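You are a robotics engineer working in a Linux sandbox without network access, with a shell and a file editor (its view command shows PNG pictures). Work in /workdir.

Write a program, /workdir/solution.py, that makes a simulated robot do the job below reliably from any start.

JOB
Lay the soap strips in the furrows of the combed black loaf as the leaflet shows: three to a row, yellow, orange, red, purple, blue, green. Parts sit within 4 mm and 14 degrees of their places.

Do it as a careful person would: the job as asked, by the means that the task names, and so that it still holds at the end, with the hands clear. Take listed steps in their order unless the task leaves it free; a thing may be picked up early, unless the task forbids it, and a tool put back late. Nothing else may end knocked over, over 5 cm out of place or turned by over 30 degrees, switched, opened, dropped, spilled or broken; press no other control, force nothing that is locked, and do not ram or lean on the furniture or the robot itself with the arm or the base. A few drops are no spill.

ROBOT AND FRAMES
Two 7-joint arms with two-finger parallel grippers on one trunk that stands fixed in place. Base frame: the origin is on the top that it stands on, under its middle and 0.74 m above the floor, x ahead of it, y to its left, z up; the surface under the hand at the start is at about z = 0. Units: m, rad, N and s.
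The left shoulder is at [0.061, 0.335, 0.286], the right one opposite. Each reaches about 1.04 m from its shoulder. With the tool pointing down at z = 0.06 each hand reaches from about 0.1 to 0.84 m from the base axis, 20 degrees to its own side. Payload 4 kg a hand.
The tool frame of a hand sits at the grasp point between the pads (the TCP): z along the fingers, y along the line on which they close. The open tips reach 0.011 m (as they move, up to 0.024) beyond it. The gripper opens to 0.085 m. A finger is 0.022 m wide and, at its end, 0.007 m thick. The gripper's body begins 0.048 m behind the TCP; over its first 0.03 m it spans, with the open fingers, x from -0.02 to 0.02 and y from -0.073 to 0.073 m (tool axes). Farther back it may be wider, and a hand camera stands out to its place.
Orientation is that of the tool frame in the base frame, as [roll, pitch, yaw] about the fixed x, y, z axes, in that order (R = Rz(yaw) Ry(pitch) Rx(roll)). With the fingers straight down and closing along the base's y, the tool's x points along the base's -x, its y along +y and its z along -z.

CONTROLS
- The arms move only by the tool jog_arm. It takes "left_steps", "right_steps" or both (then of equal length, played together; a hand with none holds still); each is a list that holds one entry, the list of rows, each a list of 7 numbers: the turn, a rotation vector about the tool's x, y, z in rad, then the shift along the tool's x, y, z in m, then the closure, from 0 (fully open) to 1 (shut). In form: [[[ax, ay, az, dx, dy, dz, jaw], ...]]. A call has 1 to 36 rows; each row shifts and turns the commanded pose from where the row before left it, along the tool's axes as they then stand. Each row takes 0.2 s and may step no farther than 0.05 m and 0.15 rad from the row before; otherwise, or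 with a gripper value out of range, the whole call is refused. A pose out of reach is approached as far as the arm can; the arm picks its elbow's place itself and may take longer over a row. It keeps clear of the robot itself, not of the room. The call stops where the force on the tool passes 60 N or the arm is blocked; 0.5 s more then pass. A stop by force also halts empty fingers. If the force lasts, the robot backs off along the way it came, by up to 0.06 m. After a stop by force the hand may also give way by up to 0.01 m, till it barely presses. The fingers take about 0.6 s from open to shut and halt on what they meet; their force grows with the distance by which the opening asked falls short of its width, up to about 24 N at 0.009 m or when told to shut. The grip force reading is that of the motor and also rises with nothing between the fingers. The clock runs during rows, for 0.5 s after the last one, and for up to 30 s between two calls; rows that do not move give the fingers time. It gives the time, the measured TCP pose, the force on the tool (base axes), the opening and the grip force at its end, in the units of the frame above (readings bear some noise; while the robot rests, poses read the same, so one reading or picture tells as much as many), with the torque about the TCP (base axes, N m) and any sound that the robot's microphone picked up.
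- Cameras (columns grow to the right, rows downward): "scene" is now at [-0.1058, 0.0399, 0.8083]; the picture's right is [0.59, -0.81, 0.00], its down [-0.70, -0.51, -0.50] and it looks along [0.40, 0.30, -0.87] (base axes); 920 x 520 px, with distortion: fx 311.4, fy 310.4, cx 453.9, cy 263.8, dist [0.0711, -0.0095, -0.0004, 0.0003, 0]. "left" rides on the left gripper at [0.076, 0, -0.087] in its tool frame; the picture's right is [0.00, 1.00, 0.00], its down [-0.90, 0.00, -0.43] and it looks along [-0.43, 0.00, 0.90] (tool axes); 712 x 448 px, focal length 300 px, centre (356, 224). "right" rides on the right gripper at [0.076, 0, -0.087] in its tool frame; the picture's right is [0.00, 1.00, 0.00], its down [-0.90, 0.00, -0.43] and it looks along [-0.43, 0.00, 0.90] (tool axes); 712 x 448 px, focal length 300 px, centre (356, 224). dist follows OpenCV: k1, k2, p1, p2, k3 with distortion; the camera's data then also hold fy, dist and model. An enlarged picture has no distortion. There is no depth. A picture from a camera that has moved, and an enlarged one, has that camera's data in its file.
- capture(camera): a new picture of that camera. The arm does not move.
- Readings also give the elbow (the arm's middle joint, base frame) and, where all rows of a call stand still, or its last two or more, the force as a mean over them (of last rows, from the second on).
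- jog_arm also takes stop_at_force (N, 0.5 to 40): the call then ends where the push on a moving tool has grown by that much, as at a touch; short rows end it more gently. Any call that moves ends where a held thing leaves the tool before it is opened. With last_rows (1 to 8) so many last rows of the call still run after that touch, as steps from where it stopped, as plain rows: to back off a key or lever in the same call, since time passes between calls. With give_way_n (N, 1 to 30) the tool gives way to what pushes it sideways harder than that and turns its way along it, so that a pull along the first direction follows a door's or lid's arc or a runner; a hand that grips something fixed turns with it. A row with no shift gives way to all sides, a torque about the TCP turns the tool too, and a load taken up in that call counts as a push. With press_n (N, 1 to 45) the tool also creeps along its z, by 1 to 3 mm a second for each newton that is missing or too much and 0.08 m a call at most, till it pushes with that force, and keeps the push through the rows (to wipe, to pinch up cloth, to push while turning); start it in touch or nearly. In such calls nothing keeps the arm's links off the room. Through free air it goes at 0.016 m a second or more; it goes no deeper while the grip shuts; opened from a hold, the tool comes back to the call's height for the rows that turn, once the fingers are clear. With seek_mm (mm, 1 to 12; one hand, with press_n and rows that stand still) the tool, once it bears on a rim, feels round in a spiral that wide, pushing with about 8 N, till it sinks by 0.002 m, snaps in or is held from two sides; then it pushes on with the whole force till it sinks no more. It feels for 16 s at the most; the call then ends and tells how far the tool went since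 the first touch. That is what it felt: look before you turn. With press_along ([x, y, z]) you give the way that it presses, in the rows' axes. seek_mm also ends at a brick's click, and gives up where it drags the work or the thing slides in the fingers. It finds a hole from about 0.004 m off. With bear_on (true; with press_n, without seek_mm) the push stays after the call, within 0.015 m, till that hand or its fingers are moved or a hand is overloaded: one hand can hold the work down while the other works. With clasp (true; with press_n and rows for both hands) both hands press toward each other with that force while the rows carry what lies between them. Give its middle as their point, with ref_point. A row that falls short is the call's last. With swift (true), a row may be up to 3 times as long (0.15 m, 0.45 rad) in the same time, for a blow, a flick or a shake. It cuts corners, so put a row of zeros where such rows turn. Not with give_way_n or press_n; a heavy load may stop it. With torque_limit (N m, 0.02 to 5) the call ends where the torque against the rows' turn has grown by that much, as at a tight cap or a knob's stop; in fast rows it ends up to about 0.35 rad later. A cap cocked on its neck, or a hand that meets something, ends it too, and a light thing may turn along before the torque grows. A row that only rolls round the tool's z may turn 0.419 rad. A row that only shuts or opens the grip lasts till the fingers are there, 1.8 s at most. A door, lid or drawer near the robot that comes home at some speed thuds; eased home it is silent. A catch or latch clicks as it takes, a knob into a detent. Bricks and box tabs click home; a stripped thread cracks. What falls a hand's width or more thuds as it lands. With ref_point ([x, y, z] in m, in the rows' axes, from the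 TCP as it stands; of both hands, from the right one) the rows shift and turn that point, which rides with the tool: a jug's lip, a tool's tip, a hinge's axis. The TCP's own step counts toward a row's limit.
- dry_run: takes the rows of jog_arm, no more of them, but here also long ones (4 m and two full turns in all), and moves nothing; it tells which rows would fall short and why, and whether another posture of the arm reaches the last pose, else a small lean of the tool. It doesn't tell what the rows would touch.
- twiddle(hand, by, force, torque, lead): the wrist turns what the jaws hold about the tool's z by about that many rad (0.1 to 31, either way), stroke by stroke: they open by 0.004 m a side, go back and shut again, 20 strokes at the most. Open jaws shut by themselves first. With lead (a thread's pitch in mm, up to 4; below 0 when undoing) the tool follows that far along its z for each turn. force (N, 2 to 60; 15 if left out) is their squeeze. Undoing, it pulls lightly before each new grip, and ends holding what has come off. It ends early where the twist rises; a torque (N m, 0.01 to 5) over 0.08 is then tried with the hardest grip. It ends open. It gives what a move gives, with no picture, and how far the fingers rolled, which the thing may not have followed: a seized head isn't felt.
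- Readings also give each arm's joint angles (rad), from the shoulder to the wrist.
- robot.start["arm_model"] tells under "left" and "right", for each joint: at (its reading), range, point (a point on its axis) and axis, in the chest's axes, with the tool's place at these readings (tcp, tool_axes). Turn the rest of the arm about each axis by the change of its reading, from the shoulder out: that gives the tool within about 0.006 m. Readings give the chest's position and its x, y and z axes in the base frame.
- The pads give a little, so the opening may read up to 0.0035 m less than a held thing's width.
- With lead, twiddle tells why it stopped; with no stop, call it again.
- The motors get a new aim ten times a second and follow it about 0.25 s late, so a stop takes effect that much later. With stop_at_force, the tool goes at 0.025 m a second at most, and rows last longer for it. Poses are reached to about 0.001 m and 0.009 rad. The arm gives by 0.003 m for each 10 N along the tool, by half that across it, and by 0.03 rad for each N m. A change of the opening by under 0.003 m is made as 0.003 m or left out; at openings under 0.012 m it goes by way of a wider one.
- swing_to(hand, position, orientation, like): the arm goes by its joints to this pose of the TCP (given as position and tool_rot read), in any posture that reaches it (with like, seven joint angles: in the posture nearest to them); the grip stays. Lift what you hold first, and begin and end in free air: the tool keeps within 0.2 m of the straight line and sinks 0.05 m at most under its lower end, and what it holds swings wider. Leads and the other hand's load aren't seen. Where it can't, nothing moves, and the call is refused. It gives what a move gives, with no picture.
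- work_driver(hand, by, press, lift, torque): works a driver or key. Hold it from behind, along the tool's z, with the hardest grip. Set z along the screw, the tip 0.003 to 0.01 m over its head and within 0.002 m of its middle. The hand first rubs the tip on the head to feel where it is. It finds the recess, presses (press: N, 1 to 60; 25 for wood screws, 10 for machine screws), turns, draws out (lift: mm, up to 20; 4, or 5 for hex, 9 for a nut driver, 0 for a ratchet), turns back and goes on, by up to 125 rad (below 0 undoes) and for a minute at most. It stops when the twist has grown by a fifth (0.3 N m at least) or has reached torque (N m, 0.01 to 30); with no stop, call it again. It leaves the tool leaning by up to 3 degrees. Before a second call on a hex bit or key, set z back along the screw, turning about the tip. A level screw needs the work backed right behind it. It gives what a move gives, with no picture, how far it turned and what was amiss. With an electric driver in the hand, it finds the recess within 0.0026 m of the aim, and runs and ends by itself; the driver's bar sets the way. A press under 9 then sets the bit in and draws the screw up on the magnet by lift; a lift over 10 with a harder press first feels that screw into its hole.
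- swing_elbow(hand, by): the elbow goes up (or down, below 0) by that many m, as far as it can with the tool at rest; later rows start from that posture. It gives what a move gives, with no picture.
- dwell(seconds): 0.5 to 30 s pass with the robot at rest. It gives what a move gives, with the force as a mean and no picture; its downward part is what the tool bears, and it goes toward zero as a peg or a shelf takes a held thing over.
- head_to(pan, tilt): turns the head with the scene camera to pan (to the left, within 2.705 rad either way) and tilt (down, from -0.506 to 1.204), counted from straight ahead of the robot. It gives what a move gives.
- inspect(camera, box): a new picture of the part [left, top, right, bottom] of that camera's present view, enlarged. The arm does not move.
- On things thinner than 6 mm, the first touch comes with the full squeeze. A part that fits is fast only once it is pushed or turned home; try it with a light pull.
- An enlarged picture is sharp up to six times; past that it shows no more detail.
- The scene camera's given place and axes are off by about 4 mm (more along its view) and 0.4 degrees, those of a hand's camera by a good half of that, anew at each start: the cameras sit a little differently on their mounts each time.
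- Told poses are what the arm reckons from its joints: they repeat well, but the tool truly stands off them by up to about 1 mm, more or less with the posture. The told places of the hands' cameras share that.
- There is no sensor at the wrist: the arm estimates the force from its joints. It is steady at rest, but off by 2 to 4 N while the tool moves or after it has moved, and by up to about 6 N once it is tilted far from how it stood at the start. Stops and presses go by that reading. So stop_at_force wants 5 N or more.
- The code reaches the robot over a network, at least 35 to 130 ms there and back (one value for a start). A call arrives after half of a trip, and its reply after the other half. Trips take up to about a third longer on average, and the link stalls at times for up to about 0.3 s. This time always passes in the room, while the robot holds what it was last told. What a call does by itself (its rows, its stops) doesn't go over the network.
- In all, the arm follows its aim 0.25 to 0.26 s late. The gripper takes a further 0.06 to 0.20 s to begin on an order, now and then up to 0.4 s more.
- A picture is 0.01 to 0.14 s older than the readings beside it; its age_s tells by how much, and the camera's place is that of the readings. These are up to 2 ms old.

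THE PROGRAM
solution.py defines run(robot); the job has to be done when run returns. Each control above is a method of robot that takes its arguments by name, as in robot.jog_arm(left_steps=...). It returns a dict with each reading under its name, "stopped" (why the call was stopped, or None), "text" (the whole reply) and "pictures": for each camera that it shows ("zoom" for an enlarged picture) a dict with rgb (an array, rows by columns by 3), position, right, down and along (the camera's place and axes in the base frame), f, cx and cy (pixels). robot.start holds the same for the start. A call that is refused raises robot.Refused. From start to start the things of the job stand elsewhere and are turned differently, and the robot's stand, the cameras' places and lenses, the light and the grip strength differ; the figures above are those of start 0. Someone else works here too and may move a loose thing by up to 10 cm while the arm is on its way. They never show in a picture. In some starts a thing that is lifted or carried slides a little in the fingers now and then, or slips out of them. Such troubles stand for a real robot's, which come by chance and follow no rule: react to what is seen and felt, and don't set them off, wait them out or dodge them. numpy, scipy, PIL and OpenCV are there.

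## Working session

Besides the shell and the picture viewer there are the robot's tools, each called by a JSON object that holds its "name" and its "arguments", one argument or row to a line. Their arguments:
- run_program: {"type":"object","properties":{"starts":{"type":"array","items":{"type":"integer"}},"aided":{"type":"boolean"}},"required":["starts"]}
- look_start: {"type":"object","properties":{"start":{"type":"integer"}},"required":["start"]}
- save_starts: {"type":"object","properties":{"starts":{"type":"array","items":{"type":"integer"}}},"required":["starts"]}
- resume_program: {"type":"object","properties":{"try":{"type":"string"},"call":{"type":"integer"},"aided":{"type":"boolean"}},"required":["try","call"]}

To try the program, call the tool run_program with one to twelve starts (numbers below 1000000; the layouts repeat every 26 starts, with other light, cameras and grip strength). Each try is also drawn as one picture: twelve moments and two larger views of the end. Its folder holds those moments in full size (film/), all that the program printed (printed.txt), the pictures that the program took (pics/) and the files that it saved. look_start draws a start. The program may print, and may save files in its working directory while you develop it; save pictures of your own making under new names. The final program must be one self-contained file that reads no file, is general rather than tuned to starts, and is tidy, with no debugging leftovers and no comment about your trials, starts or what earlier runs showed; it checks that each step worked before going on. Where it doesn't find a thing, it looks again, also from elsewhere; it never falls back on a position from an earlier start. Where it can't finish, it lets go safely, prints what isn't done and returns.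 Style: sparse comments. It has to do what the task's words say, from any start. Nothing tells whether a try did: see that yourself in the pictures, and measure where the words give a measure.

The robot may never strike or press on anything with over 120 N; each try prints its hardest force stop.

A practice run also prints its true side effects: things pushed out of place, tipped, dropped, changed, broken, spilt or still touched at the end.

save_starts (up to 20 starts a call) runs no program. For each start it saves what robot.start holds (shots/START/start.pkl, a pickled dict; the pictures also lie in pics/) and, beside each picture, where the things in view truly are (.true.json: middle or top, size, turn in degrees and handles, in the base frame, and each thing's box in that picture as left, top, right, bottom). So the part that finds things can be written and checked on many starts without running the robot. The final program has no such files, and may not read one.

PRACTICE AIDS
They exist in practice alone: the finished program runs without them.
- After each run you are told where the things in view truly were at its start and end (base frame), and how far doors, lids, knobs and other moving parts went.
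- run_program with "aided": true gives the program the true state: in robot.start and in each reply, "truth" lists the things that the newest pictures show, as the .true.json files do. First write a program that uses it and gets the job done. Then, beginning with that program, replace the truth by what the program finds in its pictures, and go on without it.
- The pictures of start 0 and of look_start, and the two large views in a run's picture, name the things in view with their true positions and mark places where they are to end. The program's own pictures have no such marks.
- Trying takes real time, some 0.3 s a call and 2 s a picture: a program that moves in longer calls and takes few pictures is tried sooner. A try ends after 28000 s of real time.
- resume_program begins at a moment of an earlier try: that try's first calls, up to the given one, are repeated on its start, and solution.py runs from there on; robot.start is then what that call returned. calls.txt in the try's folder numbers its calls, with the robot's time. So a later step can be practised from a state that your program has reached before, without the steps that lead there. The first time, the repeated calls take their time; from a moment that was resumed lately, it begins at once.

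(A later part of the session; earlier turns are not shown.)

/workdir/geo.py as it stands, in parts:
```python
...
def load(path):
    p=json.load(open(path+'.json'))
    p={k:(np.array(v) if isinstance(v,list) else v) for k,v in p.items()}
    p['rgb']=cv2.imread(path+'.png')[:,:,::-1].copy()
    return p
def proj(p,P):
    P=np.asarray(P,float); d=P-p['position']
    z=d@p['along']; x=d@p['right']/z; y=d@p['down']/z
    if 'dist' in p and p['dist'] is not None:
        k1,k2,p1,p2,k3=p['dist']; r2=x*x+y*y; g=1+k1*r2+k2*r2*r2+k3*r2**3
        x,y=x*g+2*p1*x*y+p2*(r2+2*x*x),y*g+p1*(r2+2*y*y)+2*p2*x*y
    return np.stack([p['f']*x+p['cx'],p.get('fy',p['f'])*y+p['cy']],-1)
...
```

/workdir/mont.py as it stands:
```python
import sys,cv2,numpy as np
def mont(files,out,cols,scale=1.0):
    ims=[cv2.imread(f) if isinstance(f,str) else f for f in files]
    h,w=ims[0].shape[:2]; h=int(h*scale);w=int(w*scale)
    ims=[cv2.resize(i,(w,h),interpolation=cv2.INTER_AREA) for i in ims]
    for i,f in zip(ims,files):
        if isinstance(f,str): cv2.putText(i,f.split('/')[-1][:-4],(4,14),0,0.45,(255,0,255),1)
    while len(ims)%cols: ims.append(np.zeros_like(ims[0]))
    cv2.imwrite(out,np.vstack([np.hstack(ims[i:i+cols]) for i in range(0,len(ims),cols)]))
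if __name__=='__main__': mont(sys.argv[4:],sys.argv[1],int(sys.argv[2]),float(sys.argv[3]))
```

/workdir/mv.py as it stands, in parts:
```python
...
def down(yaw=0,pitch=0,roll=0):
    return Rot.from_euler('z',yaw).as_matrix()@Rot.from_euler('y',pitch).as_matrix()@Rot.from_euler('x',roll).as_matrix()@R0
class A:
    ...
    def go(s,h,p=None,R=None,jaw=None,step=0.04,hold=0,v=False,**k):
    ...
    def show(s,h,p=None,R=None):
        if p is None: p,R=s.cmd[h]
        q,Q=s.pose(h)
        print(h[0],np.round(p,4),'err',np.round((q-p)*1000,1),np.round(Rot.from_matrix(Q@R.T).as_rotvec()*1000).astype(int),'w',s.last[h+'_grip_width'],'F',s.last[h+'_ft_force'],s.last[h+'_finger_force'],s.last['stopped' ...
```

View /workdir/v/m.png

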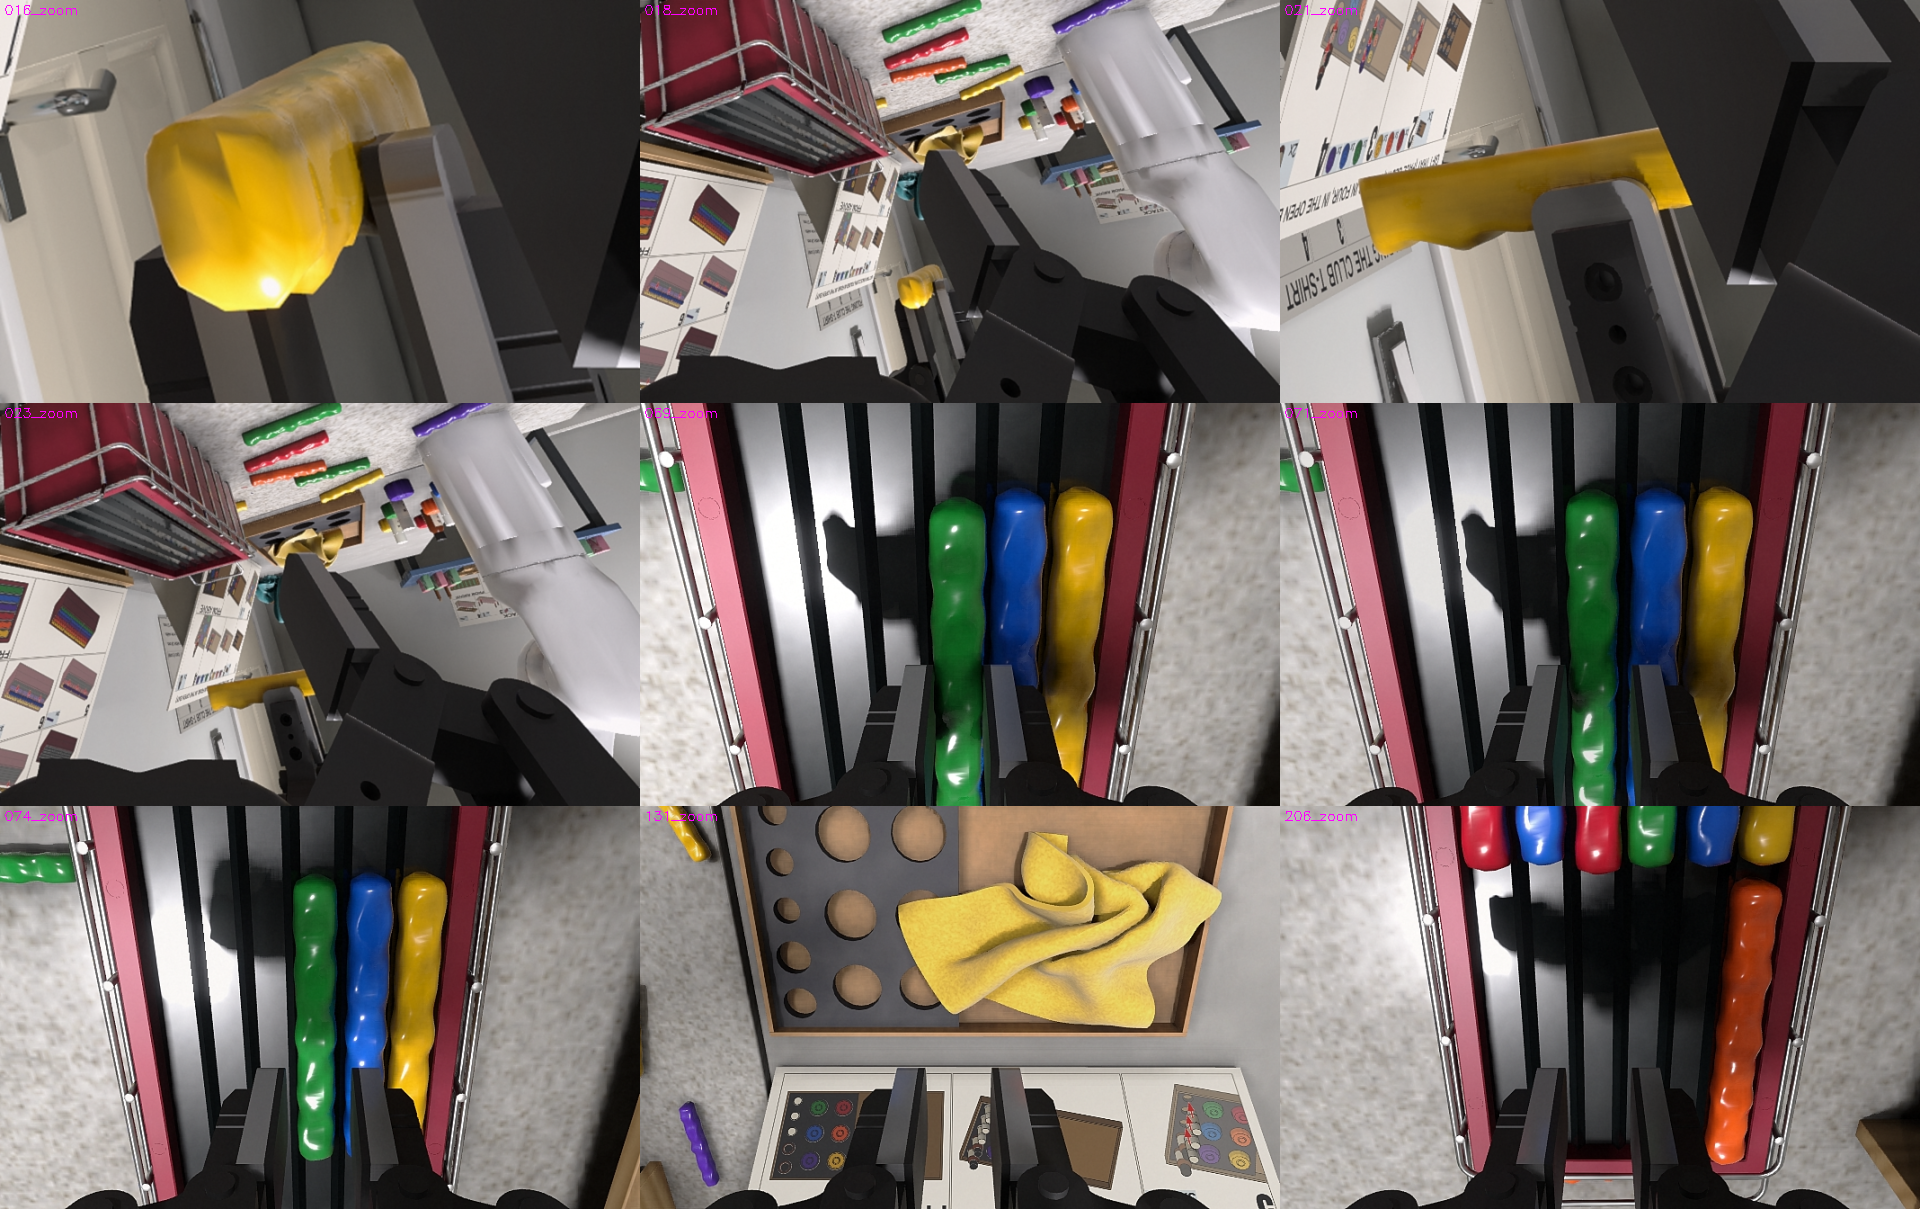

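```bash
cd /workdir
cat > kin.py <<'E'
import numpy as np
from scipy.spatial.transform import Rotation as Rot
class Chain:
    def __init__(s,model,start):
        o=np.array(start['chest position']); C=np.array(start['chest axes']).T
        s.at=np.array(model['at']); s.lim=np.array(model['range'])
        s.pt=np.array(model['point'])@C.T+o; ax=np.array(model['axis'])@C.T; s.ax=ax/np.linalg.norm(ax,axis=1)[:,None]
        s.tcp=C@model['tcp']+o; s.R=Rot.from_matrix(C@np.array(model['tool_axes']).T).as_matrix()
        s.K=np.array([np.cross(np.eye(3),a) for a in s.ax]); s.K2=s.K@s.K
    def fk(s,q):
        q=np.atleast_2d(q); n=len(q); R=np.tile(np.eye(3),(n,1,1)); t=np.zeros((n,3)); P=[];A=[]
        for j in range(7):
            p=R@s.pt[j]+t; P.append(p); A.append(R@s.ax[j])
            d=(q[:,j]-s.at[j])[:,None,None]
            R=R@(np.eye(3)+np.sin(d)*s.K[j]+(1-np.cos(d))*s.K2[j]); t=p-R@s.pt[j]
        return R@s.tcp+t,R@s.R,np.stack(P,1),np.stack(A,1)
    def ik(s,p,R,q,it=25):
        q=np.array(q,float); free=[0,1,3,4,5,6]
        for _ in range(it):
            x,Q,P,A=s.fk(q)
            e=np.c_[p-x,0.3*Rot.from_matrix(R@Q.transpose(0,2,1)).as_rotvec()]
            J=np.concatenate([np.cross(A,x[:,None]-P),0.3*A],2)[:,free]
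            d=np.linalg.solve(J@J.transpose(0,2,1)+1e-5*np.eye(6),J@e[...,None])[...,0]
            q[:,free]+=d*np.minimum(1,0.5/(np.abs(d).max(1,keepdims=True)+1e-9))
        return (q+np.pi)%(2*np.pi)-np.pi,np.linalg.norm(e,axis=1)
E
python - <<'E'
from kin import *
import pickle
np.set_printoptions(precision=4,suppress=True,linewidth=160)
for k in (0,2):
  st=pickle.load(open(f'shots/{k}/start.pkl','rb'))
  for h in ('left','right'):
    c=Chain(st['arm_model'][h],st)
    x,R,P,A=c.fk(np.zeros(7)); print(k,h,x,R[0].round(3).tolist())
    if k==0: print(np.c_[P[0],A[0]])
    for j in (5,7,21):
        s2=pickle.load(open(f'shots/{j}/start.pkl','rb'))
        x,R,_,_=c.fk(s2[h+'_joint angles']); print('  ',(x[0]-s2[h+'_position'])*1000,end='')
    print()
E
cat mv.py kin.py > solution.py; cat >> solution.py <<'E'
def run(robot):
    a=A(robot); C={h:Chain(robot.start['arm_model'][h],robot.start) for h in ('left','right')}
    def sw(h,p,R,q3=0.):
        c=C[h]; w=np.array(p)-0.31*R[:,2]-c.pt[1]
        q,e=c.ik(np.array([p]),R[None],[[np.arctan2(w[1],w[0])*c.ax[0,2],0.5,q3,1.5,0,1.1,0]])
        t=a.last['clock']
        try: a.last=robot.swing_to(hand=h,position=list(map(float,p)),orientation=Rot.from_matrix(R).as_euler('xyz').tolist(),like=q[0].tolist())
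        except robot.Refused as x: print('refused',h,p,q.round(2),x); return
        a.cmd[h]=(np.array(p),R); print(q[0].round(2),e.round(4),np.round(a.last[h+'_joint angles']-q[0],2),round(a.last['clock']-t,1),end=' '); a.show(h)
    sw('right',[0.2,-0.7,0.33],down(0))
    a.go('left',jaw=0.7,hold=2)
    sw('left',[0.38,0.1,0.4],down(0))
    sw('left',[0.3,0.0,0.55],down(0,-1.1))
    robot.head_to(pan=0,tilt=0.45)
    robot.capture(camera='scene')
    sw('left',[0.3,-0.1,0.62],down(-np.pi/2,-np.pi/2))
    robot.capture(camera='scene')
    sw('left',[0.3,-0.1,0.62],down(-np.pi/2,-np.pi/2)@Rot.from_euler('z',np.pi/2).as_matrix())
    robot.capture(camera='scene')
    for p,R in [([0.38,0.1,0.35],down(0)),([0.38,0.35,0.35],down(0)),([0.4,0.4,0.25],down(-0.9,-0.5)),([0.4,0.3,0.25],down(0.7,-0.5)),([0.2,0.7,0.33],down(0))]:
        sw('left',p,R); robot.capture(camera='left')
    print(a.last['text'][-500:])
    for p,R in [([0.38,-0.3,0.35],down(0)),([0.38,-0.15,0.25],down(0)),([0.4,-0.2,0.25],down(0.9,-0.5)),([0.35,-0.1,0.25],down(-0.7,-0.5)),([0.25,0.0,0.3],down(0,0.5)),([0.25,-0.1,0.25],down(0,0.7)),([0.25,0.1,0.25],down(2.2,-0.3))]:
        sw('right',p,R); robot.capture(camera='right')
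    sw('right',[0.45,0.05,0.3],down(0))
    sw('right',[0.62,0.05,0.3],down(0)) if False else None
    print('.'*1500)
E
```

```text
0 left [[0.0602 0.3286 1.3303]] [[-1.0, 0.0, 0.0], [-0.0, -1.0, -0.0], [0.0, -0.0, 1.0]]
[[ 0.0601  0.3301  0.1574  0.      0.     -1.    ]
 [ 0.0601  0.3354  0.2857 -0.      1.      0.    ]
 [ 0.0601  0.3419  0.4961  0.     -0.      1.    ]
 [ 0.0601  0.3354  0.7065 -0.0001  1.      0.    ]
 [ 0.06    0.329   0.9149  0.     -0.0001  1.    ]
 [ 0.0601  0.3289  1.0208 -0.      1.      0.0001]
 [ 0.0601  0.3287  1.1882  0.0001 -0.0001  1.    ]]
   [-0.1186  0.111   0.0203]   [ 0.4426  0.1252 -0.455 ]   [-0.2562 -0.0176 -0.0485]
0 right [[ 0.0601 -0.3286  1.3304]] [[-1.0, 0.0, -0.0], [-0.0, -1.0, 0.0], [-0.0, 0.0, 1.0]]
[[ 0.0601 -0.3299  0.1574  0.      0.      1.    ]
 [ 0.0601 -0.3353  0.2857 -0.0001  1.      0.    ]
 [ 0.0601 -0.3417  0.4961 -0.     -0.     -1.    ]
 [ 0.06   -0.3353  0.7065 -0.0001  1.      0.    ]
 [ 0.06   -0.3289  0.9149  0.0001  0.     -1.    ]
 [ 0.06   -0.3287  1.0209 -0.0001  1.     -0.    ]
 [ 0.06   -0.3286  1.1884  0.0001 -0.     -1.    ]]
   [ 0.2249  0.0646 -0.4455]   [ 0.7333 -0.2884 -0.1706]   [0.032  0.3323 0.0424]
2 left [[0.0602 0.3286 1.3305]] [[-1.0, 0.0, 0.0], [-0.0, -1.0, -0.0], [0.0, -0.0, 1.0]]
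   [-0.2238  0.3247  0.2004]   [ 0.2991  0.202  -0.3057]   [-0.4     0.0574  0.1009]
2 right [[ 0.0605 -0.3286  1.3304]] [[-1.0, 0.001, 0.0], [-0.001, -1.0, -0.0], [0.0, -0.0, 1.0]]
   [ 0.2314  0.0867 -0.4186]   [ 0.7355 -0.2685 -0.146 ]   [0.0262 0.3999 0.0432]
```

{"name": "run_program", "arguments": {
  "starts": [2]
}}

```text
start 2: the program ran to its end; ended at 165 s after 35 calls; force stops 0; side effects: none; picture: runs/009_start2/film.png
truly, at the start (base frame, m): yellow soap strip middle [0.238, 0.054, 0.007], turned 8.0 degrees; yellow soap strip middle [0.192, 0.386, 0.007], turned -157.0 degrees; yellow soap strip middle [0.38, 0.31, 0.007], turned -12.0 degrees; orange soap strip middle [0.264, 0.249, 0.007], turned 161.0 degrees; orange soap strip middle [0.124, 0.069, 0.007], turned -119.0 degrees; orange soap strip middle [0.387, -0.151, 0.007], turned 6.0 degrees; red soap strip middle [0.302, -0.225, 0.007], turned 104.0 degrees; red soap strip middle [0.258, 0.182, 0.007], turned 5.0 degrees; red soap strip middle [0.441, -0.256, 0.007], turned -173.0 degrees; purple soap strip middle [0.076, 0.237, 0.007], turned -155.0 degrees; purple soap strip middle [0.504, 0.344, 0.007], turned 4.0 degrees; purple soap strip middle [0.123, -0.045, 0.007], turned 108.0 degrees; blue soap strip middle [0.216, -0.076, 0.007], turned 12.0 degrees; blue soap strip middle [0.116, -0.18, 0.007], turned -103.0 degrees; blue soap strip middle [0.449, -0.2, 0.007], turned 20.0 degrees; green soap strip middle [0.206, -0.214, 0.007], turned -159.0 degrees
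truly, at the end (base frame, m): yellow soap strip middle [0.192, 0.386, 0.007], turned -157.0 degrees; yellow soap strip middle [0.38, 0.31, 0.007], turned -12.0 degrees; orange soap strip middle [0.264, 0.249, 0.007], turned 161.0 degrees; orange soap strip middle [0.387, -0.151, 0.007], turned 6.0 degrees; red soap strip middle [0.302, -0.225, 0.007], turned 104.0 degrees; red soap strip middle [0.258, 0.182, 0.007], turned 5.0 degrees; red soap strip middle [0.441, -0.256, 0.007], turned -173.0 degrees; purple soap strip middle [0.504, 0.344, 0.007], turned 4.0 degrees; blue soap strip middle [0.449, -0.2, 0.007], turned 20.0 degrees; green soap strip middle [0.213, 0.299, 0.007], turned 171.0 degrees; rainbow leaflet middle [0.63, 0.081, 0.213], turned -90.0 degrees; wire cradle middle [0.389, 0.084, 0.057], turned -90.0 degrees; combed loaf middle [0.389, 0.081, 0.053], turned -90.0 degrees; lip balm stick middle [0.122, 0.655, 0.032], turned -90.0 degrees; face cloth middle [0.285, 0.687, 0.028], its own corners [[0.307, 0.748, 0.007], [0.217, 0.677, 0.007], [0.271, 0.551, 0.007], [0.351, 0.743, 0.007]], 32% lying open; yellow guest soap middle [0.122, 0.717, 0.013], turned 90.0 degrees
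1  0.21  0.01  0.   -0.    0.  ] 13.9 r [ 0.4  -0.2   0.25] err [-0.1  0.1  0.4] [ 1 -3  2] w 0.0853 F [-1.1, 0.3, -0.9] 0.1  
[1.07 0.26 0.   1.89 0.54 1.16 1.11] [0.] [-0.03  0.   -0.04  0.    0.01  0.   -0.01] 9.5 r [ 0.35 -0.1   0.25] err [-0.2 -0.1 -0.2] [ 3 -1  0] w 0.0853 F [-1.3, 0.2, -0.2] 0.0  
[ 0.77  0.42  0.    1.46 -0.34  1.63  2.42] [0.] [-0.04  0.   -0.07 -0.    0.02 -0.01 -0.02] 4.7 r [0.25 0.   0.3 ] err [ 0.  -0.1 -0.1] [ 1  3 -4] w 0.0853 F [0.2, -1.4, -0.1] 0.0  
[ 0.53  0.47  0.    1.69 -0.33  1.61  2.71] [0.] [-0.04 -0.   -0.06 -0.    0.01 -0.01 -0.02] 1.7 r [ 0.25 -0.1   0.25] err [-0.2  0.2 -0.5] [ 3 -4 -1] w 0.0853 F [0.6, -1.4, -0.1] 0.1  
[ 0.97  0.36  0.    1.66 -0.33  1.05 -1.76] [0.] [-0. -0. -0.  0.  0. -0.  0.] 13.8 r [0.25 0.1  0.25] err [0.1 0.  0.1] [ 0 -4  5] w 0.0853 F [0.2, 0.2, -0.7] 0.2  
[0.77 0.58 0.   1.08 0.   1.48 2.37] [0.] [-0.  0. -0. -0. -0.  0.  0.] 12.8 r [0.45 0.05 0.3 ] err [0.1 0.1 0.4] [4 3 2] w 0.0853 F [-0.8, -1.4, -0.6] 0.1  
.........................................................................................................................................................................................................................................................................................................................................................................................................................................................................................................................................................................................................................................................................................................................................................................................................................................................................................................................................................................................................................................................................................................................................................................................................................................................................................................................................................................................................................................................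...................................................................................................
```

```bash
cd /workdir; cut -c1-330 runs/009_start2/printed.txt | grep -v '^\.\.\.' ; ls runs/009_start2/pics/ | grep -E 'png' | tr '\n' ' '
```

```text
[-1.21  0.21  0.    1.55  0.    1.39 -1.93] [0.] [ 0.04 -0.    0.05  0.   -0.01 -0.    0.02] 13.4 r [ 0.2  -0.7   0.33] err [0.3 0.4 0.2] [ 0 -2  6] w 0.0853 F [0.1, 0.1, -0.4] 0.0  
[ 0.62  0.19  0.    1.35 -0.    1.6   2.52] [0.] [-0.03  0.   -0.04 -0.    0.01  0.   -0.01] 4.0 l [0.38 0.1  0.4 ] err [0.2 0.  0. ] [4 0 0] w 0.0257 F [1.4, 1.4, -0.6] 0.1  
[1.68 0.04 0.   1.58 1.09 1.64 1.48] [0.] [-0.18  0.01 -0.2  -0.    0.01  0.01 -0.01] 4.0 l [0.3  0.   0.55] err [-0.1 -0.2  0.1] [-4 -1  3] w 0.0257 F [-1.4, 2.7, -1.1] 0.2  
[ 0.46 -0.08  0.    1.93 -1.71  1.13 -1.26] [0.] [ 0.01 -0.    0.01 -0.    0.01 -0.   -0.01] 11.8 l [ 0.3  -0.1   0.62] err [0.2 0.  0.2] [ 3  3 -1] w 0.0257 F [0.6, -0.1, -1.4] 0.1  
[ 0.46 -0.08  0.    1.93 -1.71  1.13  0.31] [0.] [-0.02  0.   -0.01 -0.    0.01  0.01 -0.  ] 5.5 l [ 0.3  -0.1   0.62] err [-0.2  0.   0. ] [ 2 -2 -3] w 0.0257 F [0.8, -1.1, -0.6] 0.1  
[ 0.62  0.2   0.    1.5  -0.    1.45  2.52] [0.] [-0.06  0.   -0.07 -0.    0.01 -0.   -0.02] 7.3 l [0.38 0.1  0.35] err [0.  0.3 0. ] [-2 -2  5] w 0.0257 F [-0.4, 2.9, -0.9] 0.1  
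[-0.07  0.02  0.    1.7  -0.    1.42 -3.08] [0.] [ 0.5  -0.01  0.51  0.01 -0.01 -0.    0.02] 16.9 l [0.38 0.35 0.35] err [ 0.6 -0.1 -0.4] [-4 -2 -7] w 0.0257 F [2.7, 1.3, -1.9] 0.1  
[-0.65  0.13  0.    2.06 -0.59  1.03 -1.26] [0.] [ 0.06 -0.    0.06  0.   -0.    0.01 -0.  ] 6.2 l [0.4  0.4  0.25] err [-0.5 -0.2  0. ] [-2  4  4] w 0.0257 F [1.2, 0.8, -0.6] 0.1  
[0.5  0.01 0.   2.19 0.63 0.86 1.54] [0.] [-0.32  0.01 -0.32 -0.01  0.01  0.   -0.01] 9.0 l [0.4  0.3  0.25] err [ 0.4 -0.3  0.2] [ 0 -2  1] w 0.0257 F [-1.0, 2.8, -1.7] 0.0  
[-1.21  0.21  0.    1.55 -0.    1.38 -1.93] [0.] [ 0.09 -0.    0.1   0.   -0.02 -0.    0.02] 10.8 l [0.2  0.7  0.33] err [ 0.3 -0.3  0. ] [ 4  3 -4] w 0.0257 F [0.3, 1.9, -0.6] 0.1  
53, -0.017, 1.384, -1.908]
left_elbow: [0.092, 0.41, 0.6979]
right_position: [0.2004, -0.6995, 0.3301]
right_tool_rot: [3.142, 0.002, -3.136]
right_ft_force: [0.0, 0.2, -0.4]
right_moment: [0.18, 0.12, 0.14]
right_grip_width: 0.0853
right_finger_force: 0.1
right_joint angles: [-1.171, 0.206, 0.051, 1.552, -0.012, 1.384, -1.913]
right_elbow: [0.089, -0.4111, 0.6981]
chest position: [0.0002, 0.0001, 0.2858]
chest axes: [[1.0, 0.0, 0.0], [0.0, 1.0, 0.0], [0.0, 0.0, 1.0]]
head pan, tilt: [0.0, 0.45]
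[ 0.09  0.02  0.    1.7  -0.    1.42  3.05] [0.] [-0.21  0.01 -0.21 -0.01  0.01  0.   -0.01] 15.2 r [ 0.38 -0.3   0.35] err [ 0.  -0.3 -0.1] [-2  0 -2] w 0.0853 F [-1.2, -0.3, -1.0] 0.0  
[ 0.51  0.2   0.    1.82 -0.    1.11  2.63] [0.] [-0.05  0.   -0.06 -0.    0.01  0.   -0.01] 2.5 r [ 0.38 -0.15  0.25] err [0.1 0.2 0. ] [ 4  4 -4] w 0.0853 F [-0.5, -0.3, -1.1] 0.0  
[ 0.05 -0.02  0.    2.22 -0.6   0.69 -1.87] [0.] [ 0.21 -0.01  0.21  0.01  0.   -0.    0.  ] 13.9 r [ 0.4  -0.2   0.25] err [-0.1  0.1  0.4] [ 1 -3  2] w 0.0853 F [-1.1, 0.3, -0.9] 0.1  
[1.07 0.26 0.   1.89 0.54 1.16 1.11] [0.] [-0.03  0.   -0.04  0.    0.01  0.   -0.01] 9.5 r [ 0.35 -0.1   0.25] err [-0.2 -0.1 -0.2] [ 3 -1  0] w 0.0853 F [-1.3, 0.2, -0.2] 0.0  
[ 0.77  0.42  0.    1.46 -0.34  1.63  2.42] [0.] [-0.04  0.   -0.07 -0.    0.02 -0.01 -0.02] 4.7 r [0.25 0.   0.3 ] err [ 0.  -0.1 -0.1] [ 1  3 -4] w 0.0853 F [0.2, -1.4, -0.1] 0.0  
[ 0.53  0.47  0.    1.69 -0.33  1.61  2.71] [0.] [-0.04 -0.   -0.06 -0.    0.01 -0.01 -0.02] 1.7 r [ 0.25 -0.1   0.25] err [-0.2  0.2 -0.5] [ 3 -4 -1] w 0.0853 F [0.6, -1.4, -0.1] 0.1  
[ 0.97  0.36  0.    1.66 -0.33  1.05 -1.76] [0.] [-0. -0. -0.  0.  0. -0.  0.] 13.8 r [0.25 0.1  0.25] err [0.1 0.  0.1] [ 0 -4  5] w 0.0853 F [0.2, 0.2, -0.7] 0.2  
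[0.77 0.58 0.   1.08 0.   1.48 2.37] [0.] [-0.  0. -0. -0. -0.  0.  0.] 12.8 r [0.45 0.05 0.3 ] err [0.1 0.1 0.4] [4 3 2] w 0.0853 F [-0.8, -1.4, -0.6] 0.1  
000_left.png 000_right.png 000_scene.png 009_scene.png 012_scene.png 015_scene.png 018_left.png 021_left.png 024_left.png 027_left.png 030_left.png 033_right.png 035_right.png 038_right.png 041_right.png 043_right.png 045_right.png 048_right.png 
```

```bash
cd /workdir; python - <<'E'
from geo import *
from scipy.spatial.transform import Rotation as Rot
exec(open('mv.py').read())
D='runs/009_start2/pics/'
ims=[]
for n,R,ax in (('012',down(-np.pi/2,-np.pi/2),1),('015',down(-np.pi/2,-np.pi/2)@Rot.from_euler('z',np.pi/2).as_matrix(),0)):
    p=load(D+n+'_scene'); t=np.array([0.3,-0.1,0.62])
    ax=int(np.argmin(abs(R[0,:2])))
    zs=np.arange(0.05,-0.40,-0.0005); us=np.arange(-0.12,0.12,0.0005)
    U,Z=np.meshgrid(us,zs,indexing='ij'); P=t+U[...,None]*R[:,ax]+Z[...,None]*R[:,2]
    uv=proj(p,P).astype(np.float32); im=cv2.remap(p['rgb'],uv[...,0],uv[...,1],cv2.INTER_CUBIC); im=(255*(im/255)**.6).astype(np.uint8)[:,:,::-1].copy()
    for k in range(0,900,40): cv2.line(im,(k+20,0),(k+20,480),(0,255,0),1) if False else cv2.putText(im,str(int(round((0.05-(k+20)*.0005)*100))),(k+14,12),0,.35,(0,0,255),1)
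    for i in range(0,480,40):
        cv2.putText(im,str(int(round((-0.12+i*.0005)*100))),(0,i+4),0,.35,(0,0,255),1)
        for k in range(20,900,40): cv2.circle(im,(k,i),1,(0,255,0),-1)
    cv2.putText(im,'axis '+'xy'[ax],(30,40),0,.7,(255,0,255),2)
    ims.append(im)
cv2.imwrite('v/m.png',np.hstack(ims))
E
python mont.py v/m2.png 3 0.9 runs/009_start2/pics/0{18,21,24,27}_left.png runs/009_start2/pics/0{33,38,41,45,48}_right.png
```

```text
(no output)
```

View /workdir/v/m.png

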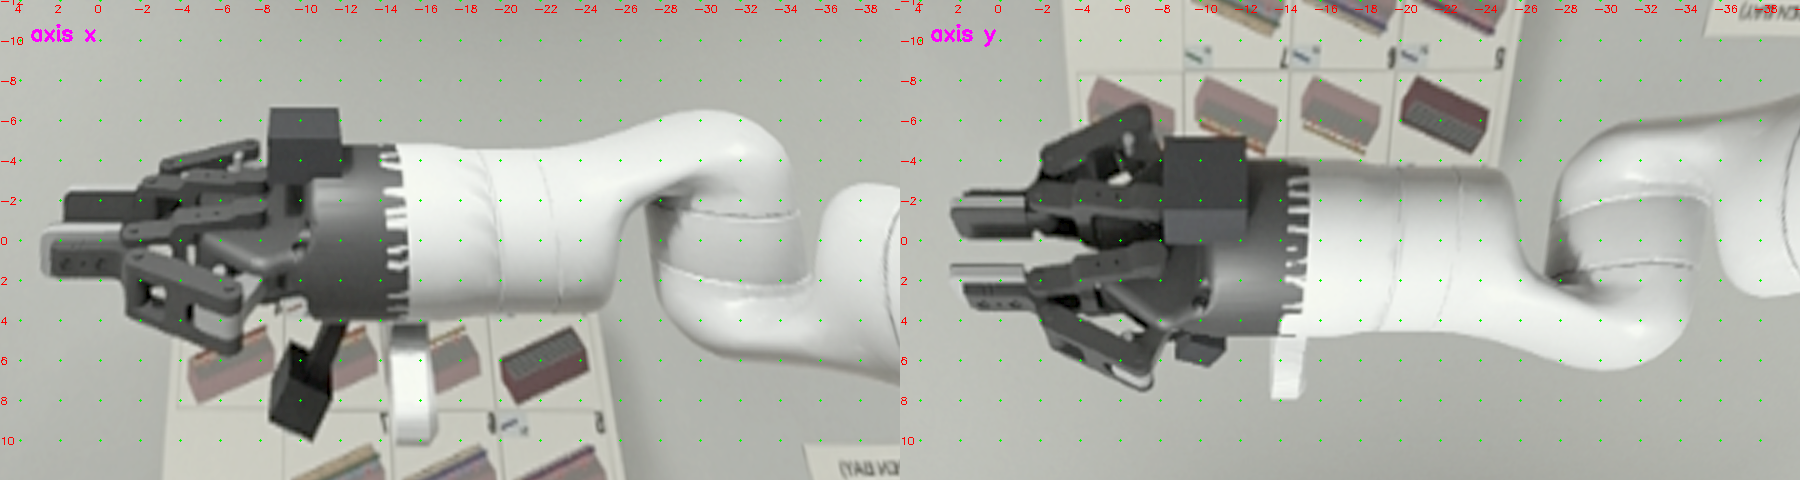

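View /workdir/v/m2.png

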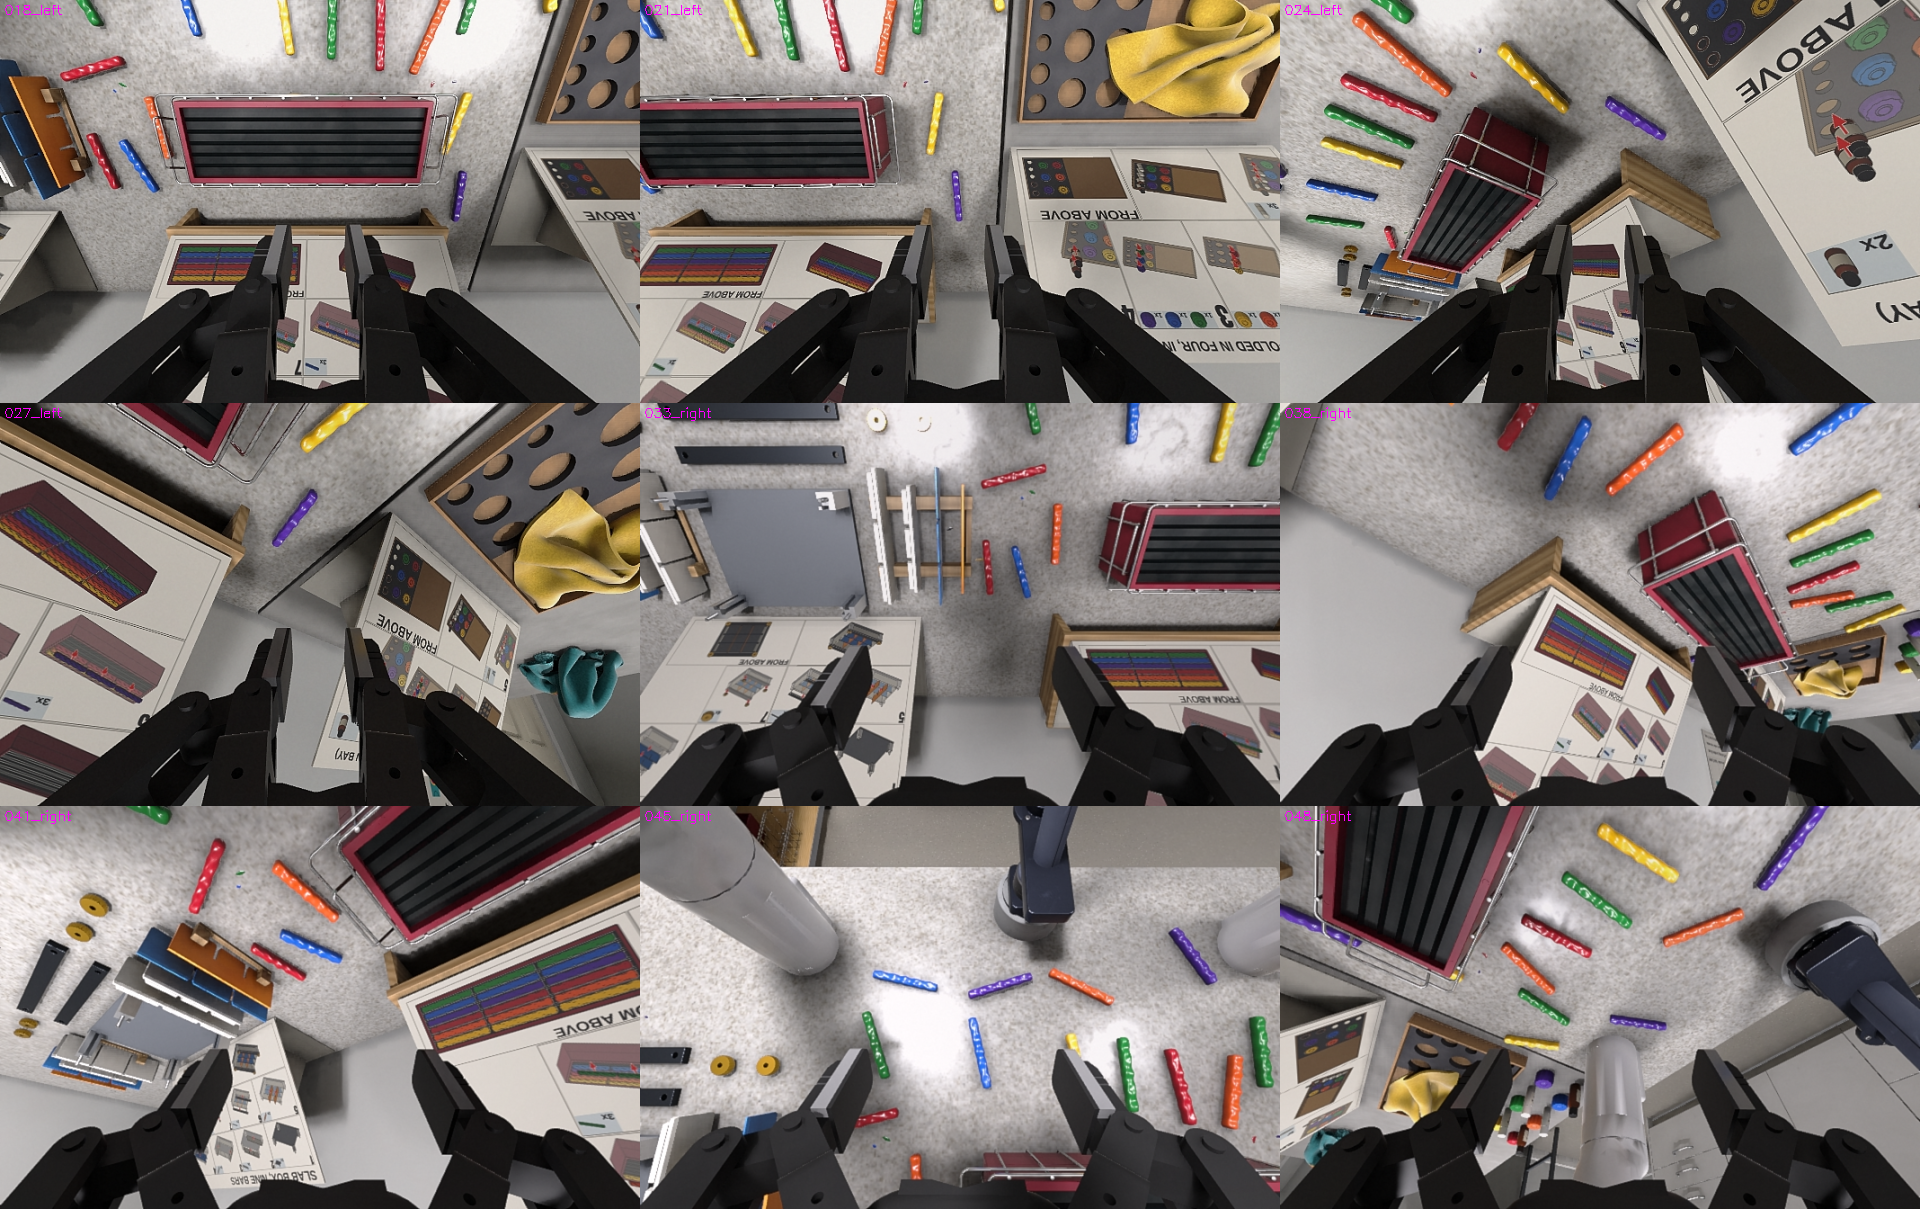

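```bash
cd /workdir; cat > solution.py <<'E'
import json
def run(robot):
    seen={}
    for y in range(40,400,70):
        for x in range(60,860,110):
            for t in robot.inspect(camera='scene',box=[x,y,x+120,y+75])['truth']:
                seen[(t['name'],tuple(t.get('centre',t.get('top',[0]))))]=t
    for t in sorted(seen.values(),key=lambda t:t['centre'][1]):
        if 'strip' not in t['name']: print(t['name'],t['centre'],t.get('size'),t.get('yaw'),t.get('tilt'),t.get('foot_top_z'))
    print('.'*1500)
E
```

```text
(no output)
```

{"name": "run_program", "arguments": {
  "starts": [8],
  "aided": true
}}

```text
start 8: the program crashed; ended at 1 s after 8 calls; force stops 0; side effects: none; picture: runs/010_start8/film.png
truly, at the start (base frame, m): yellow soap strip middle [0.088, -0.159, 0.007], turned 77.0 degrees; yellow soap strip middle [0.304, 0.32, 0.007], turned -18.0 degrees; yellow soap strip middle [0.361, 0.379, 0.007], turned -13.0 degrees; orange soap strip middle [0.15, 0.019, 0.007], turned 69.0 degrees; orange soap strip middle [0.22, -0.078, 0.007], turned -3.0 degrees; orange soap strip middle [0.48, -0.148, 0.007], turned -79.0 degrees; red soap strip middle [0.149, -0.265, 0.007], turned -166.0 degrees; red soap strip middle [0.24, 0.142, 0.007], turned 1.0 degrees; red soap strip middle [0.26, 0.014, 0.007], turned -11.0 degrees; purple soap strip middle [0.092, 0.165, 0.007], turned 129.0 degrees; purple soap strip middle [0.177, 0.388, 0.007], turned 13.0 degrees; purple soap strip middle [0.239, 0.075, 0.007], turned 13.0 degrees; blue soap strip middle [0.222, 0.209, 0.007], turned 12.0 degrees; blue soap strip middle [0.209, -0.139, 0.007], turned 19.0 degrees; blue soap strip middle [0.391, -0.254, 0.007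], turned 1.0 degrees; green soap strip middle [0.409, -0.167, 0.007], turned -70.0 degrees
truly, at the end (base frame, m): yellow soap strip middle [0.088, -0.159, 0.007], turned 77.0 degrees; yellow soap strip middle [0.304, 0.32, 0.007], turned -18.0 degrees; yellow soap strip middle [0.361, 0.379, 0.007], turned -13.0 degrees; orange soap strip middle [0.15, 0.019, 0.007], turned 69.0 degrees; orange soap strip middle [0.22, -0.078, 0.007], turned -3.0 degrees; orange soap strip middle [0.48, -0.148, 0.007], turned -79.0 degrees; red soap strip middle [0.149, -0.265, 0.007], turned -166.0 degrees; red soap strip middle [0.24, 0.142, 0.007], turned 1.0 degrees; red soap strip middle [0.26, 0.014, 0.007], turned -11.0 degrees; purple soap strip middle [0.092, 0.165, 0.007], turned 129.0 degrees; purple soap strip middle [0.177, 0.388, 0.007], turned 13.0 degrees; purple soap strip middle [0.239, 0.075, 0.007], turned 13.0 degrees; blue soap strip middle [0.222, 0.209, 0.007], turned 12.0 degrees; blue soap strip middle [0.209, -0.139, 0.007], turned 19.0 degrees; blue soap strip middle [0.391, -0.254, 0.007], turned 1.0 degrees; green soap strip middle [0.409, -0.167, 0.007], turned -70.0 degrees
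Traceback (most recent call last):
  File "solution.py", line 6, in run
    for t in robot.inspect(camera='scene',box=[x,y,x+120,y+75])['truth']:
             ~~~~~~~~~~~~~^^^^^^^^^^^^^^^^^^^^^^^^^^^^^^^^^^^^^
Refused: 950 is not a number from 0 to 920
```

```bash
cd /workdir; cut -c1-200 runs/010_start8/printed.txt | grep -v '^\.\.\.'
```

```text
Traceback (most recent call last):
  File "solution.py", line 6, in run
    for t in robot.inspect(camera='scene',box=[x,y,x+120,y+75])['truth']:
             ~~~~~~~~~~~~~^^^^^^^^^^^^^^^^^^^^^^^^^^^^^^^^^^^^^
Refused: 950 is not a number from 0 to 920
```

```bash
cd /workdir; sed -i 's/range(60,860,110)/range(30,800,110)/; s/range(40,400,70)/range(90,380,70)/' solution.py
```

```text
(no output)
```

{"name": "run_program", "arguments": {
  "starts": [8],
  "aided": true
}}

```text
start 8: the program ran to its end; ended at 2 s after 35 calls; force stops 0; side effects: none; picture: runs/011_start8/film.png
truly, at the start (base frame, m): yellow soap strip middle [0.088, -0.159, 0.007], turned 77.0 degrees; yellow soap strip middle [0.304, 0.32, 0.007], turned -18.0 degrees; yellow soap strip middle [0.361, 0.379, 0.007], turned -13.0 degrees; orange soap strip middle [0.15, 0.019, 0.007], turned 69.0 degrees; orange soap strip middle [0.22, -0.078, 0.007], turned -3.0 degrees; orange soap strip middle [0.48, -0.148, 0.007], turned -79.0 degrees; red soap strip middle [0.149, -0.265, 0.007], turned -166.0 degrees; red soap strip middle [0.24, 0.142, 0.007], turned 1.0 degrees; red soap strip middle [0.26, 0.014, 0.007], turned -11.0 degrees; purple soap strip middle [0.092, 0.165, 0.007], turned 129.0 degrees; purple soap strip middle [0.177, 0.388, 0.007], turned 13.0 degrees; purple soap strip middle [0.239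, 0.075, 0.007], turned 13.0 degrees; blue soap strip middle [0.222, 0.209, 0.007], turned 12.0 degrees; blue soap strip middle [0.209, -0.139, 0.007], turned 19.0 degrees; blue soap strip middle [0.391, -0.254, 0.007], turned 1.0 degrees; green soap strip middle [0.409, -0.167, 0.007], turned -70.0 degrees
truly, at the end (base frame, m): yellow soap strip middle [0.088, -0.159, 0.007], turned 77.0 degrees; yellow soap strip middle [0.304, 0.32, 0.007], turned -18.0 degrees; yellow soap strip middle [0.361, 0.379, 0.007], turned -13.0 degrees; orange soap strip middle [0.15, 0.019, 0.007], turned 69.0 degrees; orange soap strip middle [0.22, -0.078, 0.007], turned -3.0 degrees; orange soap strip middle [0.48, -0.148, 0.007], turned -79.0 degrees; red soap strip middle [0.149, -0.265, 0.007], turned -166.0 degrees; red soap strip middle [0.24, 0.142, 0.007], turned 1.0 degrees; red soap strip middle [0.26, 0.014, 0.007], turned -11.0 degrees; purple soap strip middle [0.092, 0.165, 0.007], turned 129.0 degrees; purple soap strip middle [0.177, 0.388, 0.007], turned 13.0 degrees; purple soap strip middle [0.239, 0.075, 0.007], turned 13.0 degrees; blue soap strip middle [0.222, 0.209, 0.007], turned 12.0 degrees; blue soap strip middle [0.209, -0.139, 0.007], turned 19.0 degrees; blue soap strip middle [0.391, -0.254, 0.007], turned 1.0 degrees; green soap strip middle [0.409, -0.167, 0.007], turned -70.0 degrees
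............................................................................................................................................................................................................................................................................................................................................................................................................................................................................................................................................................................................................................................................................................................................................................................................................................................................................................................................................................................................................................................................................................................................................................................................................................................................................................................................................................................................................................................................................................................................................................
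```

```bash
cd /workdir; cut -c1-200 runs/011_start8/printed.txt | grep -v '^\.\.\.'
```

```text
(no output)
```

```bash
cd /workdir; cat mv.py > solution.py; cat >> solution.py <<'E'
def run(robot):
    a=A(robot); seen={}
    def see(c):
        for t in robot.capture(camera=c)['truth']:
            seen[(t['name'],tuple(t.get('centre',t.get('top',[0]))))]=t
    robot.head_to(pan=0,tilt=-0.4); see('scene')
    a.go('right',[0.35,-0.55,0.3],down(-0.5)); see('right')
    for y in (0.2,0.45,0.7):
        a.go('left',[0.35,y,0.35],down(0.3)); see('left')
    a.go('left',[0.2,0.7,0.3],down(0.8)); see('left')
    a.go('left',[0.2,0.75,0.3],down(1.2,-0.5)); see('left')
    for p,R in (([0.35,-0.35,0.25],down(-0.3)),([0.25,-0.42,0.25],down(-0.6,0.3)),([0.35,-0.35,0.25],down(-0.8)),([0.38,-0.33,0.16],down(0)),([0.36,-0.25,0.16],down(-0.5,0,0.3))):
        a.go('right',p,R); see('right')
    for t in sorted(seen.values(),key=lambda t:t['centre'][1]):
        if 'strip' not in t['name']: print(t['name'],t['centre'],t.get('size'),t.get('yaw'),t.get('tilt'),t.get('foot_top_z'))
    print('.'*1500)
E
```

```text
(no output)
```

{"name": "run_program", "arguments": {
  "starts": [8],
  "aided": true
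}}

```text
start 8: the program ran to its end; ended at 26 s after 24 calls; force stops 0; side effects: none; picture: runs/012_start8/film.png
truly, at the start (base frame, m): yellow soap strip middle [0.088, -0.159, 0.007], turned 77.0 degrees; yellow soap strip middle [0.304, 0.32, 0.007], turned -18.0 degrees; yellow soap strip middle [0.361, 0.379, 0.007], turned -13.0 degrees; orange soap strip middle [0.15, 0.019, 0.007], turned 69.0 degrees; orange soap strip middle [0.22, -0.078, 0.007], turned -3.0 degrees; orange soap strip middle [0.48, -0.148, 0.007], turned -79.0 degrees; red soap strip middle [0.149, -0.265, 0.007], turned -166.0 degrees; red soap strip middle [0.24, 0.142, 0.007], turned 1.0 degrees; red soap strip middle [0.26, 0.014, 0.007], turned -11.0 degrees; purple soap strip middle [0.092, 0.165, 0.007], turned 129.0 degrees; purple soap strip middle [0.177, 0.388, 0.007], turned 13.0 degrees; purple soap strip middle [0.239, 0.075, 0.007], turned 13.0 degrees; blue soap strip middle [0.222, 0.209, 0.007], turned 12.0 degrees; blue soap strip middle [0.209, -0.139, 0.007], turned 19.0 degrees; blue soap strip middle [0.391, -0.254, 0.007], turned 1.0 degrees; green soap strip middle [0.409, -0.167, 0.007], turned -70.0 degrees
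truly, at the end (base frame, m): orange soap strip middle [0.48, -0.148, 0.007], turned -79.0 degrees; blue soap strip middle [0.391, -0.254, 0.007], turned 1.0 degrees; green soap strip middle [0.409, -0.167, 0.007], turned -70.0 degrees; orange divider middle [0.389, -0.299, 0.031], turned 0.0 degrees; blue divider middle [0.389, -0.334, 0.031], turned 0.0 degrees; short wall middle [0.389, -0.374, 0.031], turned 0.0 degrees; long wall middle [0.389, -0.417, 0.031], turned 0.0 degrees; thumb nut middle [0.234, -0.354, 0.006], turned 90.0 degrees; face cloth middle [0.285, 0.687, 0.028], its own corners [[0.307, 0.748, 0.007], [0.218, 0.677, 0.007], [0.271, 0.551, 0.007], [0.352, 0.743, 0.007]], 32% lying open; gift tray middle [0.276, 0.613, 0.012], turned -90.0 degrees; wire cradle middle [0.389, 0.083, 0.057], turned -90.0 degrees; combed loaf middle [0.389, 0.081, 0.053], turned -90.0 degrees; slab box base middle [0.414, -0.584, 0.041], turned -90.0 degrees; gift leaflet middle [0.513, 0.641, 0.133], turned -90.0 degrees; rainbow leaflet middle [0.63, 0.081, 0.213], turned -90.0 degrees; slab box leaflet middle [0.63, -0.584, 0.133], turned -90.0 degrees
ue divider [0.389, -0.334, 0.031] [0.196, 0.003, 0.049] 0.0 0 [0.006, 0.055]
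orange divider [0.389, -0.299, 0.031] [0.154, 0.003, 0.049] 0.0 0 [0.006, 0.055]
combed loaf [0.389, 0.081, 0.053] [0.308, 0.104, 0.095] -90.0 0 [0.006, 0.101]
rainbow leaflet [0.63, 0.081, 0.213] [0.42, 0.193, 0.265] -90.0 0 [0.08, 0.345]
wire cradle [0.389, 0.083, 0.057] [0.37, 0.118, 0.114] -90.0 0 [0.0, 0.114]
green guest soap [0.122, 0.593, 0.013] [0.038, 0.038, 0.025] 90.0 0 [0.0, 0.025]
gift tray [0.276, 0.613, 0.012] [0.35, 0.2, 0.024] -90.0 0 [0.0, 0.024]
gift leaflet [0.513, 0.641, 0.133] [0.42, 0.193, 0.265] -90.0 0 [0.0, 0.265]
lip balm stick [0.122, 0.655, 0.032] [0.018, 0.018, 0.064] -90.0 0 [0.0, 0.064]
orange guest soap [0.049, 0.655, 0.013] [0.038, 0.038, 0.025] 90.0 0 [0.0, 0.025]
face cloth [0.285, 0.687, 0.028] None None None None
yellow guest soap [0.122, 0.717, 0.013] [0.038, 0.038, 0.025] 90.0 0 [0.0, 0.025]
bath oil vial [0.049, 0.717, 0.034] [0.025, 0.025, 0.068] -90.0 0 [0.0, 0.068]
......................................................................................................................................................................................................................................................................................................................................................................................................................................................................................................................................................................................................................................................................................................................................................................................................................................................................................................................................................................................................................................................................................................................................................................................................................................................................................................................................................................................................................................................................................................................................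......................
```

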